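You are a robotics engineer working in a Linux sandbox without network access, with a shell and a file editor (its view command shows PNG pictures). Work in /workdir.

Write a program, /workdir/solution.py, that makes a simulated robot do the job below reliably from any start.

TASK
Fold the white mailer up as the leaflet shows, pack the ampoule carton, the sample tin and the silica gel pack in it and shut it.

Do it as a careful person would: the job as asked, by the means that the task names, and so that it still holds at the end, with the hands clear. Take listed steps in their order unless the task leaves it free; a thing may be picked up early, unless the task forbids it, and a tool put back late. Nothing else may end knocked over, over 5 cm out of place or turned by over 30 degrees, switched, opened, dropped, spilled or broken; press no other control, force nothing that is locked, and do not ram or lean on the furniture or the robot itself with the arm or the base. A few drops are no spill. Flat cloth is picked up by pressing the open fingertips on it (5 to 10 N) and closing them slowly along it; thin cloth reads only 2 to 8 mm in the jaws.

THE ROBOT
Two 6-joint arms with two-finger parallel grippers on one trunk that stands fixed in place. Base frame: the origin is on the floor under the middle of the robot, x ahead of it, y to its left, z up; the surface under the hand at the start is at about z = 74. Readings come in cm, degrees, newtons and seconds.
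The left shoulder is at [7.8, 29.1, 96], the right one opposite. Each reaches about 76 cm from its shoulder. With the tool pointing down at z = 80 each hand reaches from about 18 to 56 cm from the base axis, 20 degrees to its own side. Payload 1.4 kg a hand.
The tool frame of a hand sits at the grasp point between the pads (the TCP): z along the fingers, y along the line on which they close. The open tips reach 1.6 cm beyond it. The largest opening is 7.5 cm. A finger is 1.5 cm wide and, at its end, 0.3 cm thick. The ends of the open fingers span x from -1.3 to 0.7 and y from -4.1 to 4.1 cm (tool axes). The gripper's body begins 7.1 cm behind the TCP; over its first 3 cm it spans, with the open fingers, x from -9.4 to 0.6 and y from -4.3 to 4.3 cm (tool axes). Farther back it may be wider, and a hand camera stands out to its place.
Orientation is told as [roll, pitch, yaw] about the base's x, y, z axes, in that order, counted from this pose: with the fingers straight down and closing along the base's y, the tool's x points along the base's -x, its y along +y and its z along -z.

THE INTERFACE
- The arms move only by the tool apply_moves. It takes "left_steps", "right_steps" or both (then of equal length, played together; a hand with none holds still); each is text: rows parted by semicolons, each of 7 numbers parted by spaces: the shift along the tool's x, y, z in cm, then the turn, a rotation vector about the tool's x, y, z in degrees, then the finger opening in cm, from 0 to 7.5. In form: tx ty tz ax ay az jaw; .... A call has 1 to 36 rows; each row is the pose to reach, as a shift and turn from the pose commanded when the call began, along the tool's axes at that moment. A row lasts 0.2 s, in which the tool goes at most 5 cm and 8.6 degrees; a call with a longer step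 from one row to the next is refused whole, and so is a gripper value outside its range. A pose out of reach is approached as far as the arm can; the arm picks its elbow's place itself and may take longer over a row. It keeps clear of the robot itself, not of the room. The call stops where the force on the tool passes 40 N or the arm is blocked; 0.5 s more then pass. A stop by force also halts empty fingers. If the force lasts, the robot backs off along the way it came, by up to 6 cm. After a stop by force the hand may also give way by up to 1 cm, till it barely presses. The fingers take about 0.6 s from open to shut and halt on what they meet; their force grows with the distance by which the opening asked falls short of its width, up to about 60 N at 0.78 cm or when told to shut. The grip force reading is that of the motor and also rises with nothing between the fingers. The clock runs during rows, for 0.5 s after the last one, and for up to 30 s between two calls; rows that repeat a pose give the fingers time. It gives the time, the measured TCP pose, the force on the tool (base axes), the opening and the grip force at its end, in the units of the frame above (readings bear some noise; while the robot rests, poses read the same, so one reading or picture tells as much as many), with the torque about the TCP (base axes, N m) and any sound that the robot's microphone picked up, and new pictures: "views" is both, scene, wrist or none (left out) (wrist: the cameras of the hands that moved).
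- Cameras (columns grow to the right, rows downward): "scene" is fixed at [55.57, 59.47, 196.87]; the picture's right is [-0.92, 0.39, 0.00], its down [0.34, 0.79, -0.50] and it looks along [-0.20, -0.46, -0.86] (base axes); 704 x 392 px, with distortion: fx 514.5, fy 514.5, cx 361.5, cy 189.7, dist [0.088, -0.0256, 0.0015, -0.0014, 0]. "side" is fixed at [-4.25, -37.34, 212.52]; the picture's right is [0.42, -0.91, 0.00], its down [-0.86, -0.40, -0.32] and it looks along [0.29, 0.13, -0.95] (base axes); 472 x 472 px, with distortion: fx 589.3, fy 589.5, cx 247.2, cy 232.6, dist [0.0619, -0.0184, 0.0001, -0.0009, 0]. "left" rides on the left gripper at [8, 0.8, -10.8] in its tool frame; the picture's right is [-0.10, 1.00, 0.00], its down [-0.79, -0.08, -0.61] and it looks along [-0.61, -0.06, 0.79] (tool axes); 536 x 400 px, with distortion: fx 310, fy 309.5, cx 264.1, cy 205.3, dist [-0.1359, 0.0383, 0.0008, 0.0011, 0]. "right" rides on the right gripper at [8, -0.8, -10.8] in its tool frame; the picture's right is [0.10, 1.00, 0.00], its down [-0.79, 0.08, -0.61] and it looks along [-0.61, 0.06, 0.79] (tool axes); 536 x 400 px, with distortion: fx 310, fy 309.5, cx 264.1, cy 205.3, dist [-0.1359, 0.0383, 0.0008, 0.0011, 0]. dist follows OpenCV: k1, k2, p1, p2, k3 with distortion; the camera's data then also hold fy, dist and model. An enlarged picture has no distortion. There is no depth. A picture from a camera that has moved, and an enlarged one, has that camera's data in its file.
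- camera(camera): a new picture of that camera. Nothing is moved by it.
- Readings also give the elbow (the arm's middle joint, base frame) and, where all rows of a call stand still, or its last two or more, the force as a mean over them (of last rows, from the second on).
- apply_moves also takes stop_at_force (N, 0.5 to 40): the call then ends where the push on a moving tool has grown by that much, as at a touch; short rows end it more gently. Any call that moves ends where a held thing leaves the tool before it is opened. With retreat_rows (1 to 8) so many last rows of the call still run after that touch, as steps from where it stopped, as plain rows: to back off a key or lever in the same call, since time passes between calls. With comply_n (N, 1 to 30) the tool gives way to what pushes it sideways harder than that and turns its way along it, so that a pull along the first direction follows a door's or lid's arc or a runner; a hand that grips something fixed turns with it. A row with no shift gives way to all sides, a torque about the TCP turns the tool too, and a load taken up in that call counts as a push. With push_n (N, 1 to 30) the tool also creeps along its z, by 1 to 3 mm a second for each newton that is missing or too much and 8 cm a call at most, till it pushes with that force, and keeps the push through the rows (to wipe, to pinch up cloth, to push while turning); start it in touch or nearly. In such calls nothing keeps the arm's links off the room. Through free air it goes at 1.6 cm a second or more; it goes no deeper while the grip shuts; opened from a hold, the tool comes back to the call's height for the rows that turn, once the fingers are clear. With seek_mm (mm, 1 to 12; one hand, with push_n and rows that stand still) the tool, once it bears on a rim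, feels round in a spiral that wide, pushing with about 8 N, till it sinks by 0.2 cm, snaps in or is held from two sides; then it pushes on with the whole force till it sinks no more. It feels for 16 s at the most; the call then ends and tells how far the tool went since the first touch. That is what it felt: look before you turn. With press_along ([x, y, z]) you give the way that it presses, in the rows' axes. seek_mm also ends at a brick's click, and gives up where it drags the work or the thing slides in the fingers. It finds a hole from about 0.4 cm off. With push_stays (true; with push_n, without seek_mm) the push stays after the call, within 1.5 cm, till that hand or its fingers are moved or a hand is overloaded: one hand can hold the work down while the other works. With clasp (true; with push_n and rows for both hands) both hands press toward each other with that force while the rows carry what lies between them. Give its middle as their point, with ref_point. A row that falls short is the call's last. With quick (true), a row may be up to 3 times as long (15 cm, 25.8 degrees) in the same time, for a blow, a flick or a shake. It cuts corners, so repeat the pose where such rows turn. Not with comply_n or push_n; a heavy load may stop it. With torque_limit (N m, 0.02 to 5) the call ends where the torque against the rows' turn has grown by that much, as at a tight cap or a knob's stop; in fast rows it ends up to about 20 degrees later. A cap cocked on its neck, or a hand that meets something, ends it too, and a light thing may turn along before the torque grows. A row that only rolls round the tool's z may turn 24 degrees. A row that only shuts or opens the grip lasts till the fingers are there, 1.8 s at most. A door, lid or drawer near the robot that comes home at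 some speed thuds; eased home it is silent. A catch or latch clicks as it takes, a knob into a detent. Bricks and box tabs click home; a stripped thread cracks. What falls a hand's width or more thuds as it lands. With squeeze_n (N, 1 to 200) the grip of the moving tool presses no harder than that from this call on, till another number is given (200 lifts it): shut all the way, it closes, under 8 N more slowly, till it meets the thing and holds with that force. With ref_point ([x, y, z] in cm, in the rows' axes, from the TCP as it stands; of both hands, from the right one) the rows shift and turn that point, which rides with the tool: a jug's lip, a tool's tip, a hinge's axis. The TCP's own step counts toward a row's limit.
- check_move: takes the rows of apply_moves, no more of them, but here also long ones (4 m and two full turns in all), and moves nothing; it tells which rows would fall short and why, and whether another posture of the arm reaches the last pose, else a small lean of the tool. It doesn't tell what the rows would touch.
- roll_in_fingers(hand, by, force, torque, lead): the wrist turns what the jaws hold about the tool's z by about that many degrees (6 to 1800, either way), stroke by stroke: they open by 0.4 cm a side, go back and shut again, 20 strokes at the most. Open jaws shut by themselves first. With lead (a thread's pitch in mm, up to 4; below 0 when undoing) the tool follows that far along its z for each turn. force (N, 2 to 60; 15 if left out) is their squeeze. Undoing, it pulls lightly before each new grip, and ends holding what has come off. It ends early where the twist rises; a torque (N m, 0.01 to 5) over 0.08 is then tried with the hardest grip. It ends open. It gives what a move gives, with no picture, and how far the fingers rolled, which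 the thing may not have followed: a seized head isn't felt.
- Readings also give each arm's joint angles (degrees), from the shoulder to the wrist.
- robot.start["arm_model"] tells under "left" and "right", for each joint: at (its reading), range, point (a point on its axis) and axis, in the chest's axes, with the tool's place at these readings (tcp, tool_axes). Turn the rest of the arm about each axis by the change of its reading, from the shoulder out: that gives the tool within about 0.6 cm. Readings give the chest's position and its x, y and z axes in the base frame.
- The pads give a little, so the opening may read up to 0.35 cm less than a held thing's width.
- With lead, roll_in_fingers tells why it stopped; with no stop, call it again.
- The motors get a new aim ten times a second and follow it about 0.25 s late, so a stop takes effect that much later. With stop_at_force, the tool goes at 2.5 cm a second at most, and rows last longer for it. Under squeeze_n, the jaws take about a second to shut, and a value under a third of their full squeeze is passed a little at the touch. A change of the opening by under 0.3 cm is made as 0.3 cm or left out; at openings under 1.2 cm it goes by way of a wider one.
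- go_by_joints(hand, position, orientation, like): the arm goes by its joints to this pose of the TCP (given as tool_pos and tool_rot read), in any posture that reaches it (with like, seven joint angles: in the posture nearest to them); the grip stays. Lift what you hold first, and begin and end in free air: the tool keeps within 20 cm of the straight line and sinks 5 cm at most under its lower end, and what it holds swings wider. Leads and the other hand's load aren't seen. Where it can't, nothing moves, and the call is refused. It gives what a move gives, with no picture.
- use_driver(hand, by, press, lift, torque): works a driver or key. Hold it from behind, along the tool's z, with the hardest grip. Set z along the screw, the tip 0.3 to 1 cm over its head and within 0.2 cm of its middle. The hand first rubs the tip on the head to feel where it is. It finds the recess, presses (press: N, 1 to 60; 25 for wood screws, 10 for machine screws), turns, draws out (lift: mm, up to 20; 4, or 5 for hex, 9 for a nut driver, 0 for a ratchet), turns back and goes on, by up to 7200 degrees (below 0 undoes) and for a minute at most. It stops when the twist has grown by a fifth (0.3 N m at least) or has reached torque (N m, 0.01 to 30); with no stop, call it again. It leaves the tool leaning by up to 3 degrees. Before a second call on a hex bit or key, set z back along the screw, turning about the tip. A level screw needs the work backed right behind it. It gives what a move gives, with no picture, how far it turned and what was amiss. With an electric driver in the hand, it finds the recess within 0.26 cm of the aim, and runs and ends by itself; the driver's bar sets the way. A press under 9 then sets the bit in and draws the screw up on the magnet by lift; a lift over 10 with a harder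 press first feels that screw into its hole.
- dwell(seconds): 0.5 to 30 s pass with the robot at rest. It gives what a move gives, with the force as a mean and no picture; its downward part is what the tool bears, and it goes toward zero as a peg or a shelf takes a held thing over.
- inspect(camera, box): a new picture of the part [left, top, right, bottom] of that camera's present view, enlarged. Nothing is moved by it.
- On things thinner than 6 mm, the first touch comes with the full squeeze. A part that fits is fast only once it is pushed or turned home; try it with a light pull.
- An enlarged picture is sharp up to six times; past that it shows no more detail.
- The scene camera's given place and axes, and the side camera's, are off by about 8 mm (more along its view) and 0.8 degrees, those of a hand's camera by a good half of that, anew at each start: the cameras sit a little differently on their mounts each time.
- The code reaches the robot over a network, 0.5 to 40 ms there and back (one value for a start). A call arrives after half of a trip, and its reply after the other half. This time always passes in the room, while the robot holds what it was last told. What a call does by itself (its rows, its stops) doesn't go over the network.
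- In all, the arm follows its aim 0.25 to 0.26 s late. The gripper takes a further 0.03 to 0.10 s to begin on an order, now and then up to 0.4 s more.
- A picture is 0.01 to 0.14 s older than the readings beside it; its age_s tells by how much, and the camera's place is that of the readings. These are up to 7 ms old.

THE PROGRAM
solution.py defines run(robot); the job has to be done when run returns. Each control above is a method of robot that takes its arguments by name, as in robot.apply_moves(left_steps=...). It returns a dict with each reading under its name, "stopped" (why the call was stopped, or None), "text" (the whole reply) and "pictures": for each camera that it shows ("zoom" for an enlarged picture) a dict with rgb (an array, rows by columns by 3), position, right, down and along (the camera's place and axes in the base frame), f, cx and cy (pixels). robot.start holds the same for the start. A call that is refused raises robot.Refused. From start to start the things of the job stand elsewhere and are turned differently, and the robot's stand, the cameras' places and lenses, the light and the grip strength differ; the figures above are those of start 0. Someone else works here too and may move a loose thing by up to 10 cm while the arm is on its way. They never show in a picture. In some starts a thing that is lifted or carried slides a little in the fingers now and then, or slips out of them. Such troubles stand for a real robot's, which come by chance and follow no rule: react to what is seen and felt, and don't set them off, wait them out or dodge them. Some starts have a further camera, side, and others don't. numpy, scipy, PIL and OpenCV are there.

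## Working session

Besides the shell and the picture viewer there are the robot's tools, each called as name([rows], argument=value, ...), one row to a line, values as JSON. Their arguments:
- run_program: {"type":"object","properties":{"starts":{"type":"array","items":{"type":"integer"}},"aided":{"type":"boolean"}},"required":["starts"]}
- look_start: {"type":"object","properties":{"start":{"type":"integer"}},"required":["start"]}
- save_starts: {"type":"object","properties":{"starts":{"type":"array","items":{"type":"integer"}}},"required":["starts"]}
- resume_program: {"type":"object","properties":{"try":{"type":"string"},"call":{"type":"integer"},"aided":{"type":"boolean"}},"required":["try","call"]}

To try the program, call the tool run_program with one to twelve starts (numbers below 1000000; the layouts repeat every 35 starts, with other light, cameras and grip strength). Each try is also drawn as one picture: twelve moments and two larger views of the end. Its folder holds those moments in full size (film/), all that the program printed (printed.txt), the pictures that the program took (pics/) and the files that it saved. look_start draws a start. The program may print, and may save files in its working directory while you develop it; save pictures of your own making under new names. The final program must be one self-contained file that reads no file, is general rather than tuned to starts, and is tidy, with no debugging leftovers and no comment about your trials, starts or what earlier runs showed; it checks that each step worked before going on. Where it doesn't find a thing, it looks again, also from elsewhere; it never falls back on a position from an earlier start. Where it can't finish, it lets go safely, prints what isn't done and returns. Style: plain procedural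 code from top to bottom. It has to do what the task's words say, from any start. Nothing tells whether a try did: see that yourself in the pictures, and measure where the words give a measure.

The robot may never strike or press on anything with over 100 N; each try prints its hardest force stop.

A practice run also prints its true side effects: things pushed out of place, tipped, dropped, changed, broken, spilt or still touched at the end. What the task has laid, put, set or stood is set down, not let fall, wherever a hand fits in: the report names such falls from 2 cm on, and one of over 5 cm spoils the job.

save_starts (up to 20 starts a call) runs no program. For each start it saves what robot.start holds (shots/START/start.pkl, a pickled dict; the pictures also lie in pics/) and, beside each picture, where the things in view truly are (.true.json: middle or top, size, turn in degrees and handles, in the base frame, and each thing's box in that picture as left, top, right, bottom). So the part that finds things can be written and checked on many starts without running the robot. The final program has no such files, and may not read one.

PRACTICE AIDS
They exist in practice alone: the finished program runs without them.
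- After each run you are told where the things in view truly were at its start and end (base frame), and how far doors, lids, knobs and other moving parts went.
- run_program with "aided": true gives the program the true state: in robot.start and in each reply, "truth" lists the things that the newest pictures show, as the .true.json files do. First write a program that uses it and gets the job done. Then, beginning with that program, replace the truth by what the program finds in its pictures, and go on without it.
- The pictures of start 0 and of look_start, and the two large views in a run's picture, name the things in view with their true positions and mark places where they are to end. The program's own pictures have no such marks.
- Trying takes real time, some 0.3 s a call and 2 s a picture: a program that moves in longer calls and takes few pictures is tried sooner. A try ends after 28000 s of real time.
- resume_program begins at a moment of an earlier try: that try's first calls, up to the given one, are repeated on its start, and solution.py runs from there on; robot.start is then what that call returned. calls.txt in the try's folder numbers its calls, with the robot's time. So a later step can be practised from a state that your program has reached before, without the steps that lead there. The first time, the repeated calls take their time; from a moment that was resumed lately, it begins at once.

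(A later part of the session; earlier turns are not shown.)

```bash
cd /workdir; ls; wc -l src/*.py
```

```text
build.py
exp
pics
runs
shots
solution.py
src
start0
tmp
tools
   233 src/arm.py
   315 src/arrange.py
   122 src/calib.py
   333 src/fold.py
    50 src/head.py
   174 src/lid.py
    16 src/main.py
    59 src/model.py
    75 src/pack.py
    60 src/steps.py
   266 src/survey.py
   154 src/table.py
   169 src/touch.py
    80 src/vision.py
  2106 total
```

```bash
cd /workdir; grep -h TROUBLE runs/110_start*/detail.txt; ls runs/110_start111; cat tools/tr.sh; cat exp/full.py
```

```text
TROUBLE t 279.9 [('move', 320), ('move', 2230), ('hold', 664), ('fold_back', 1552)] ['right hand out of reach, approached as far as the arm can: row 1 (row 1: the arm would meet the other arm; short by 1.5 cm and 0.0 degrees)'] {'left': (array([-18.2,  -4.7,  16.2]), array([ 2. , -0.8,  0.7])), 'right': (array([ 2.9, -3.1,  8.2]), array([ 0.5, -1. , -0.3]))}
TROUBLE t 281.8 [('move', 320), ('move', 2230), ('shift', 633), ('back_off', 720)] ['right hand out of reach, approached as far as the arm can: row 1 (row 1: the arm would meet the other arm; short by 1.0 cm and 0.0 degrees)'] {'left': (array([-18.2,  -4.7,  16.1]), array([ 0.2, -0.2,  1. ])), 'right': (array([ 2.9, -3. ,  8.2]), array([ 0.2, -1.7,  0.9]))}
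TROUBLE t 297.4 [('move', 320), ('move', 2230), ('hold', 664), ('fold_back', 1552)] [] {'left': (array([-17.9,  -4. ,  15.9]), array([-0.7,  0.7,  0.4])), 'right': (array([ 3.4, -3. ,  8.4]), array([0.9, 0.2, 0.7]))}
TROUBLE t 313.0 [('swing', 346), ('hold', 662), ('fold_back', 1552), ('until', 2065)] [] {'left': (array([-17.9,  -4.2,  16. ]), array([-1.1,  1.1,  0.5])), 'right': (array([ 3.4, -3.3,  8.5]), array([-0.8, -0.1,  0.3]))}
TROUBLE t 328.6 [('swing', 346), ('hold', 662), ('fold_back', 1552), ('until', 2065)] [] {'left': (array([-17.9,  -4.1,  16.1]), array([-0.5, -0.3,  0.4])), 'right': (array([ 3.2, -3. ,  8.5]), array([ 0.1, -0.4,  0.4]))}
TROUBLE t 759.6 [('move', 320), ('move', 2230), ('pick_up', 1300), ('g', 2214)] [] {'left': (array([-27.1, -12.1,  25.8]), array([ 0.3, -0.1, -0.4])), 'right': (array([47.4, -7.8,  1.9]), array([0.9, 1.2, 0.9]))}
   pick_up TROUBLE the right hand fell short of its pose
calibrate_closely.pkl
calls.txt
detail.txt
film
film.png
get_bearings.pkl
lay_out.pkl
pics
printed.txt
snap01.pkl
snap02.pkl
snap03.pkl
snap04.pkl
snap05.pkl
snap06.pkl
snap07.pkl
snap08.pkl
snap09.pkl
snap10.pkl
snap11.pkl
snap12.pkl
snap13.pkl
snap14.pkl
snap15.pkl
snap16.pkl
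snap17.pkl
snap18.pkl
snap19.pkl
snap20.pkl
solution.py
trace.txt
#!/bin/bash
# tr.sh RUN t0 t1 [regex of angle names to drop]
awk -v a=$2 -v b=$3 '$1>=a && $1<=b' /workdir/runs/$1/trace.txt | sed -E "s/ (${4:-zz})[LR]?-?[0-9]+//g; s/:[0-9]+\/[a-z_]+:[0-9]+ / /; s/-0,/0,/g"
def run(robot):
    set_up(robot);S['verbose']=0
    staged([get_bearings,lay_out,calibrate_closely,fold_walls,fold_all_ears,fold_sides,pack,shut])
```

```bash
cd /workdir; cat src/head.py src/arm.py src/touch.py
```

```text
"""Fold the white mailer, pack the carton, the tin and the gel pack in it and shut it.

Lengths are in cm and angles in degrees unless a name says otherwise."""
import re

import cv2
import numpy as np
from scipy.ndimage import map_coordinates, maximum_filter, uniform_filter
from scipy.spatial.transform import Rotation

HANDS = ("left", "right")
CAMERAS = (*HANDS, "scene")
S = {}


class Trouble(Exception):
    """A step did not work and cannot be made good."""


def turn(axis, degrees):
    """The rotation about a unit axis."""
    x, y, z = axis
    k = np.array([[0, -z, y], [z, 0, -x], [-y, x, 0.0]])
    a = np.radians(degrees)
    return np.eye(3) + np.sin(a) * k + (1 - np.cos(a)) * (k @ k)


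def from_vector(degrees):
    size = np.linalg.norm(degrees)
    return turn(np.asarray(degrees) / size, size) if size > 1e-12 else np.eye(3)


def to_vector(rot):
    return np.degrees(Rotation.from_matrix(rot).as_rotvec())


def unit(v):
    v = np.asarray(v, float)
    return v / np.linalg.norm(v, axis=-1, keepdims=True)


def wrap(degrees):
    return (degrees + 180) % 360 - 180


def cross(a, b):
    return a[..., [1, 2, 0]] * b[..., [2, 0, 1]] - a[..., [2, 0, 1]] * b[..., [1, 2, 0]]


X, Y, Z = np.eye(3)
# ---------------------------------------------------------------- the arms
JOINTS = [0, 1, 3, 4, 5, 6]
DOWN = np.diag([-1.0, 1.0, -1.0])
TIP = np.array([-0.12, 0.0, 1.6])
STIFFNESS = np.array([260, 330, 320, 22, 17, 10.0])  # of the joints, N m per radian
# What is unknown about an arm: joint zeros, sag, base shift, base tilt, camera shift, camera tilt.
ERROR_MEAN = np.r_[np.zeros(6), 0, 0.03, 0.04, 0.55, 0.15, 0, np.zeros(12)]
ERROR_SPREAD = np.r_[0.4, 0.4, 0.4, 2.5, 2.5, 2.5, 0.001, 0.05, 0.08, 0.15, 0.2, 0.001,
                     1.2, 1.2, 0.8, 0.3, 0.4, 0.1, 0.45, 0.45, 0.45, 0.45, 0.45, 0.45]


def from_rpy(rpy):
    return turn(Z, rpy[2]) @ turn(Y, rpy[1]) @ turn(X, rpy[0]) @ DOWN


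def to_rpy(rot):
    return Rotation.from_matrix(rot @ DOWN).as_euler("xyz", degrees=True)


def set_up(robot):
    start = robot.start
    chest, axes = np.array(start["chest position"]), np.array(start["chest axes"]).T
    S.update(robot=robot, reply=start, arm={}, error={}, aim={}, jaw={}, meant={}, clicks=0, locked={},
             angles=dict.fromkeys(PANELS, 0.0), tints={}, things={}, packed=[], lays=[], sightings=[])
    for hand in HANDS:
        m = start["arm_model"][hand]
        S["arm"][hand] = dict(
            at=np.array(m["at"])[JOINTS], limits=np.array(m["range"])[JOINTS],
            points=np.array(m["point"])[JOINTS] @ axes.T + chest, axes=unit(np.array(m["axis"])[JOINTS] @ axes.T),
            tcp=axes @ m["tcp"] + chest, rot=Rotation.from_matrix(axes @ np.array(m["tool_axes"]).T).as_matrix())
        S["error"][hand] = ERROR_MEAN.copy()
        S["aim"][hand] = read_pose(hand)
        S["jaw"][hand] = start[hand + "_width"]


def read_pose(hand):
    return np.array(S["reply"][hand + "_tool_pos"]), from_rpy(S["reply"][hand + "_tool_rot"])


def read_joints(hand):
    return np.array(S["reply"][hand + "_joint angles"])[JOINTS]


def chain(hand, q):
    """The TCP's place and axes, and each joint's place and axis, as the motors would read them."""
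    arm = S["arm"][hand]
    rot, shift, points, axes = np.eye(3), np.zeros(3), [], []
    for point, axis, angle in zip(arm["points"], arm["axes"], q - arm["at"]):
        points.append(rot @ point + shift)
        axes.append(rot @ axis)
        rot = rot @ turn(axis, angle)
        shift = points[-1] - rot @ point
    return rot @ arm["tcp"] + shift, rot @ arm["rot"], np.array(points), np.array(axes)


def weight_torques(hand, q):
    p, rot, points, axes = chain(hand, q)
    middles = [(points[1] + points[2]) / 2, (points[2] + points[3]) / 2, points[4], p + rot @ (-4.4, 0, -10)]
    torques = np.zeros(6)
    for middle, mass, last in zip(middles, (1.3, 1.0, 0.7, 0.8), (2, 3, 4, 6)):
        torques[:last] += (axes[:last] * cross(middle - points[:last], -0.098 * mass * Z)).sum(1)
    return torques


def true_chain(hand, q, error=None, torques=None):
    """Like chain, but where the arm truly is."""
    error = S["error"][hand] if error is None else error
    torques = weight_torques(hand, q) if torques is None else torques
    p, rot, points, axes = chain(hand, q + error[:6] + error[6:12] * torques)
    foot, tilt = S["arm"][hand]["points"][0], from_vector(error[15:18])
    shift = foot + error[12:15] - tilt @ foot
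    return tilt @ p + shift, tilt @ rot, points @ tilt.T + shift, axes @ tilt.T


def solve(hand, tip, rot, q, rounds=30):
    """The joint readings that truly bring the fingertips to a pose, and by how much they miss it.

    Near the end of the reach the attitude gives way before the place does."""
    low, high = (S["arm"][hand]["limits"] + (2, -2)).T
    low[2] = 12
    for weight in (20, 4):
        for _ in range(rounds):
            p, now, points, axes = true_chain(hand, q)
            p = p + now @ TIP
            miss = np.r_[tip - p, np.radians(weight * to_vector(rot @ now.T))]
            if np.linalg.norm(miss) < 0.01:
                return q, 0.0
            jac = np.vstack([cross(axes, p - points).T, weight * axes.T])
            for _ in range(2):
                step = np.degrees(np.linalg.solve(jac.T @ jac + (0.5 + miss @ miss) * np.eye(6), jac.T @ miss))
                jac[:, ((q <= low) & (step < 0)) | ((q >= high) & (step > 0))] = 0
            q = np.clip(q + step * min(1, 25 / max(np.abs(step).max(), 1e-9)), low, high)
    return q, np.linalg.norm(miss)


def tip_pose(hand):
    """Where the middle between the fingertips truly is, and the tool's axes."""
    q = read_joints(hand)
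    p, rot = true_chain(hand, q)[:2]
    p = p + read_pose(hand)[0] - chain(hand, q)[0]
    return p + rot @ TIP, rot


def aimed_pose(hand):
    """The true pose that the arm was last told to take, and the joint readings that go with it."""
    p, rot = S["aim"][hand]
    q = read_joints(hand)
    for _ in range(4):
        now, now_rot, points, axes = chain(hand, q)
        jac = np.vstack([cross(axes, now - points).T, 20 * axes.T])
        miss = np.r_[p - now, np.radians(20 * to_vector(rot @ now_rot.T))]
        q = q + np.degrees(np.linalg.solve(jac.T @ jac + 0.5 * np.eye(6), jac.T @ miss))
    p, rot = true_chain(hand, q)[:2]
    return p + rot @ TIP, rot, q


def bridge(start, end):
    """Rows that lead from one (TCP place, axes) to another (TCP place, axes, opening) in allowed steps."""
    twist = to_vector(end[1] @ start[1].T)
    count = int(max(np.linalg.norm(end[0] - start[0]) / 1.0, np.linalg.norm(twist) / 4)) + 1
    return [(start[0] + t * (end[0] - start[0]), from_vector(t * twist) @ start[1], end[2])
            for t in np.arange(1, count + 1) / count]


def padded(rows):
    count = max(map(len, rows.values()))
    return {hand: poses + poses[-1:] * (count - len(poses)) for hand, poses in rows.items()}


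def send(rows, carrying=False, **options):
    """Play rows of (TCP place, axes, opening) as the motors read them, for one hand or both.

    Card that slides out of the jaws ends a call; the remaining rows are then played on.
    Gives False if the touch that was asked for by stop_at_force came."""
    for hand in rows:
        S["meant"].pop(hand, None)
    while len(next(iter(rows.values()))):
        steps = {}
        for hand, poses in rows.items():
            p0, rot0 = S["aim"][hand]
            steps[hand + "_steps"] = ";".join(
                " ".join("%.3f" % v for v in (*(rot0.T @ (p - p0)), *to_vector(rot0.T @ rot), np.clip(jaw, 0, 7.5)))
                for p, rot, jaw in poses[:36])
        reply = S["reply"] = S["robot"].apply_moves(**steps, **options)
        S["clicks"] += sum(line.count("click") for line in reply["text"].split("\n") if "heard" in line)
        for hand, poses in rows.items():
            S["aim"][hand], S["jaw"][hand] = poses[:36][-1][:2], poses[:36][-1][2]
        if reply["stopped"] and "left the tool" in reply["stopped"] and not carrying:
            row = int(re.search(r"row (\d+)", reply["stopped"]).group(1))
            rest = {hand: rows[hand][min(row, len(rows[hand]) - 1):] if hand in rows else [(*S["aim"][hand], S["jaw"][hand])]
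                    for hand in HANDS}
            S["aim"] = {hand: read_pose(hand) for hand in HANDS}
            lead = padded({hand: bridge(S["aim"][hand], rest[hand][0]) for hand in HANDS})
            rows = padded({hand: lead[hand] + rest[hand][1:] for hand in HANDS})
        elif reply["stopped"]:
            S["aim"], S["meant"] = {hand: read_pose(hand) for hand in HANDS}, {}
            if "stop_at_force" in options and "left the tool" not in reply["stopped"]:
                return False
            raise Trouble(reply["stopped"])
        else:
            for hand in rows:
                if hand + " hand out of reach" in reply["text"]:
                    take_up_aim(hand)
                    raise Trouble("the %s hand fell short of its pose" % hand)
            rows = {hand: poses[36:] for hand, poses in rows.items()}
    return True


def take_up_aim(hand):
    """Make the robot aim at the pose that the hand has, after a call that left its aim unknown."""
    p, rot = S["aim"][hand] = read_pose(hand)
    S["meant"].pop(hand, None)
    try:
        S["reply"] = S["robot"].go_by_joints(hand=hand, position=p.tolist(), orientation=to_rpy(rot).tolist())
    except S["robot"].Refused:
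        pass


def move(paths, step=2.5, **options):
    """Take the fingertips through true poses (tip, axes, opening[, push in N]), at most step cm in a row.

    paths holds one list of poses for each hand that moves; the lists are played together.
    A push is made by aiming the soft joints beyond the pose."""
    paths = {hand: [(np.asarray(pose[0], float), *pose[1:], np.zeros(3))[:4] for pose in path] for hand, path in paths.items()}
    last = {hand: meant_pose(hand) for hand in paths}
    joints = {hand: aimed_pose(hand)[2] for hand in paths}
    rows = {hand: [] for hand in paths}
    for i in range(max(map(len, paths.values()))):
        goals = {hand: path[min(i, len(path) - 1)] for hand, path in paths.items()}
        turns = {hand: to_vector(goals[hand][1] @ last[hand][1].T) for hand in paths}
        count = max(max(np.linalg.norm(goals[hand][0] - last[hand][0]) / step,
                        np.linalg.norm(goals[hand][3] - last[hand][3]) / 5,
                        np.linalg.norm(turns[hand]) / min(7.0, 3 + 2.5 * step), 1) for hand in paths)
        count = int(np.ceil(count - 1e-6))
        for hand in paths:
            (p0, rot0, jaw0, push0), (p1, _, jaw1, push1) = last[hand], goals[hand]
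            for t in np.arange(1, count + 1) / count:
                tip = p0 + t * (p1 - p0)
                q, miss = solve(hand, tip, from_vector(t * turns[hand]) @ rot0, joints[hand])
                if miss > 1.5:
                    raise Trouble("the %s hand cannot reach %s" % (hand, np.round(p1, 1)))
                joints[hand] = q
                points, axes = chain(hand, q)[2:]
                give = np.degrees(cross(axes, (tip - points) / 100) @ (push0 + t * (push1 - push0)) / STIFFNESS)
                rows[hand].append((*chain(hand, q + give)[:2], jaw0 + t * (jaw1 - jaw0)))
        last = goals
    done = send(rows, **options)
    if done:
        S["meant"].update(last)
    return done


def meant_pose(hand):
    """The last pose of the last path, or else the pose that the arm aims at."""
    return S["meant"].get(hand) or (*aimed_pose(hand)[:2], S["jaw"][hand], np.zeros(3))


def swing(hand, tip, rot, jaw=None, **options):
    """Go through free air by turning all joints evenly, and let the arm settle."""
    q0 = aimed_pose(hand)[2]
    for roll in (q0[5], 90, -90):
        q1, miss = solve(hand, np.asarray(tip, float), rot, np.r_[q0[:5], roll])
        if miss < 0.05:
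            break
    if miss > 1.5:
        raise Trouble("the %s hand cannot reach %s" % (hand, np.round(tip, 1)))
    jaw = S["jaw"][hand] if jaw is None else jaw
    for count in range(2, 200):
        poses = [S["aim"][hand]] + [chain(hand, q0 + t * (q1 - q0))[:2] for t in np.arange(1, count + 1) / count]
        if all(np.linalg.norm(b[0] - a[0]) < 4.5 and np.linalg.norm(to_vector(b[1] @ a[1].T)) < 8
               for a, b in zip(poses, poses[1:])):
            break
    return send({hand: [(p, r, jaw) for p, r in poses[1:] + poses[-1:] * 2]}, **options)
# ---------------------------------------------------------------- touching the mailer
def W(x, y, z):
    """A point of the mailer's frame in the base frame."""
    origin, axes = box_frame()
    return origin + axes @ np.array([x, y, z], float)


def V(x, y, z):
    """A direction of the mailer's frame in the base frame."""
    return box_frame()[1] @ np.array([x, y, z], float)


def B(p):
    """A point of the base frame in the mailer's frame."""
    origin, axes = box_frame()
    return (p - origin) @ axes


def att(heading, lean=0, bank=0, side=1):
    """Tool axes relative to the mailer; side = -1 gives the mirror image.

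    The hand's broad side points along heading, it leans away from that side and banks to the right of it."""
    if side < 0:
        heading, bank = 180 - heading, -bank
    return turn(Z, S["box"][2] + heading) @ turn(X, bank) @ turn(Y, -lean) @ DOWN


def keyed(knots, attitudes, side=1):
    """An attitude that changes smoothly with an angle."""
    return lambda t: att(*[np.interp(t, knots, column) for column in zip(*attitudes)], side)


def normal(name, angles):
    return box_frame()[1] @ panel_frames(angles)[name][0][:, 2]


def tip_corners(rot, jaw):
    return np.array([[x, s * (jaw / 2 + y), 0] for x in (-0.67, 0.67) for s in (1, -1) for y in (0, 0.3)]) @ rot.T


def contact(name, angles, x, y, rot, jaw=0, face=-1, finger=0):
    """Where the hand must be for a fingertip to touch this point of a panel's outer (-1) or inner (1) face."""
    n = normal(name, angles) * face
    corners, off = tip_corners(rot, jaw), 0
    if finger:
        off = -rot[:, 1] * finger * jaw / 2
        corners = corners[(corners @ rot[:, 1]) * finger > 0] + off
    return W(*on_panel(name, angles, x, y, face * CARD / 2)) + off - n * (corners @ n).min()


def against(name, angles, x, y, rot, jaw=0, face=-1):
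    """Like contact, but the panel's edge may also rest on the side of a finger."""
    back = np.arange(0, 6.8, 0.15)[:, None]
    wide = 0.67 - np.linspace(0, 1, 6) * (1.35 + 0.9 * back)
    thick = jaw / 2 + np.interp(back, [0, 2.5, 6.7], [0.3, 0.8, 2.7]) + 0 * wide
    skin = np.vstack([np.c_[wide.ravel(), s * thick.ravel(), -(back + 0 * wide).ravel()] for s in (1, -1)])
    axes = box_frame()[1] @ panel_frames(angles)[name][0]
    local = skin @ rot.T @ axes + [x, y, 0]
    outline = np.array(PANELS[name][3], np.float32)
    over = np.array([cv2.pointPolygonTest(outline, (float(a), float(b)), False) >= 0 for a, b in local[:, :2]])
    return W(*on_panel(name, angles, x, y, face * CARD / 2)) - face * axes[:, 2] * (face * local[over, 2]).min()


def force(hand):
    return np.array(S["reply"][hand + "_contact_force"])


def hand_on(side):
    return HANDS[side > 0]


def named(panel, side):
    return panel + (" R" if side > 0 else " L")


def shift(hand, *ways, step=2.5):
    """Move a hand by these offsets from its last pose, keeping its attitude."""
    p, rot, jaw, _ = meant_pose(hand)
    move({hand: [(p + way, rot, jaw) for way in ways]}, step=step)


def set_jaw(hand, jaw):
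    p, rot, _, _ = meant_pose(hand)
    move({hand: [(p, rot, jaw)] * 2})
    return S["reply"][hand + "_width"]


def press(hand, newtons):
    """Press down where the hand is, without pushing sideways."""
    p, rot, jaw, push = meant_pose(hand)
    for wanted in (0.65 * newtons, newtons):
        push = push - (wanted * Z - force(hand)) * (0.6, 0.6, 1)
        move({hand: [(p, rot, jaw, push)]}, step=0.3)


def confirm_place():
    before = S["box"]
    survey()
    if np.abs((S["box"] - before) / (2, 2, 6)).max() > 1:
        raise Trouble("the mailer has been moved")


def hold(hand, x, y, rot, newtons=20, jaw=0, above=5):
    """Come down on the card and pin it to the table."""
    def spot(height):
        return W(x, y, CARD + height) - Z * tip_corners(rot, jaw)[:, 2].min() * (jaw > 0)

    swing(hand, spot(above + 3), rot, jaw)
    confirm_place()
    move({hand: [(spot(above), rot, jaw), (spot(1.2), rot, jaw)]}, step=2)
    move({hand: [(spot(0.03), rot, jaw), (spot(0.03), rot, jaw, -5 * Z)]}, step=0.3)
    press(hand, newtons)
    survey()


def let_up(hand, height):
    back = -0.8 * meant_pose(hand)[1][:, 2]
    shift(hand, 0 * back, back, back + height * Z, step=1.5)


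def unpinch(hand):
    """Open the jaws and draw the hand back along its fingers."""
    shift(hand, 0 * Z)
    set_jaw(hand, 3)
    shift(hand, -8 * meant_pose(hand)[1][:, 2], step=1.5)


def park(side):
    """Take a hand to its place beside and above the mailer, from where its camera sees it."""
    swing(hand_on(side), W(18 * side, -4, 16), att(165, 26, 0, side), 7.5)


def take_stock(ranges=None):
    """Park both hands, the one nearer to the middle first, and survey the mailer from there."""
    def wrist_out(side):
        p, rot = meant_pose(hand_on(side))[:2]
        return side * B(p + rot @ (-4.4, 0, -18))[0]

    for side in sorted((-1, 1), key=wrist_out):
        park(side)
    survey(ranges)


def put_down(hand):
    """If the hand holds a thing, lower it until it rests."""
    p, rot = tip_pose(hand)
    if S["reply"][hand + "_finger_force"] > 5 and S["reply"][hand + "_width"] > 2.5:
        try:
            move({hand: [(np.r_[p[:2], TABLE + 0.4], rot, 0)]}, step=0.4, stop_at_force=8, carrying=True)
        except Trouble as trouble:
            print("While putting down:", trouble)


def back_off():
    """Let go of whatever the hands touch and draw them clear, by any way that is free."""
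    for side in sorted((-1, 1), key=lambda side: abs(force(hand_on(side))[2])):
        hand = hand_on(side)
        put_down(hand)
        p, rot = tip_pose(hand)
        low = max(0, TABLE + 14 - p[2])
        back, out = -min(low, 9) * rot[:, 2], -5 * side * Y
        for ways in ([0.3 * back, back, back + (low - back[2]) * Z + out], [low * Z, low * Z + out], [out]):
            try:
                if S["reply"][hand + "_finger_force"] > 5:
                    set_jaw(hand, min(7.5, S["reply"][hand + "_width"] + 1.5))
                shift(hand, *ways, step=1)
                break
            except Trouble as trouble:
                print("While drawing back:", trouble)
```

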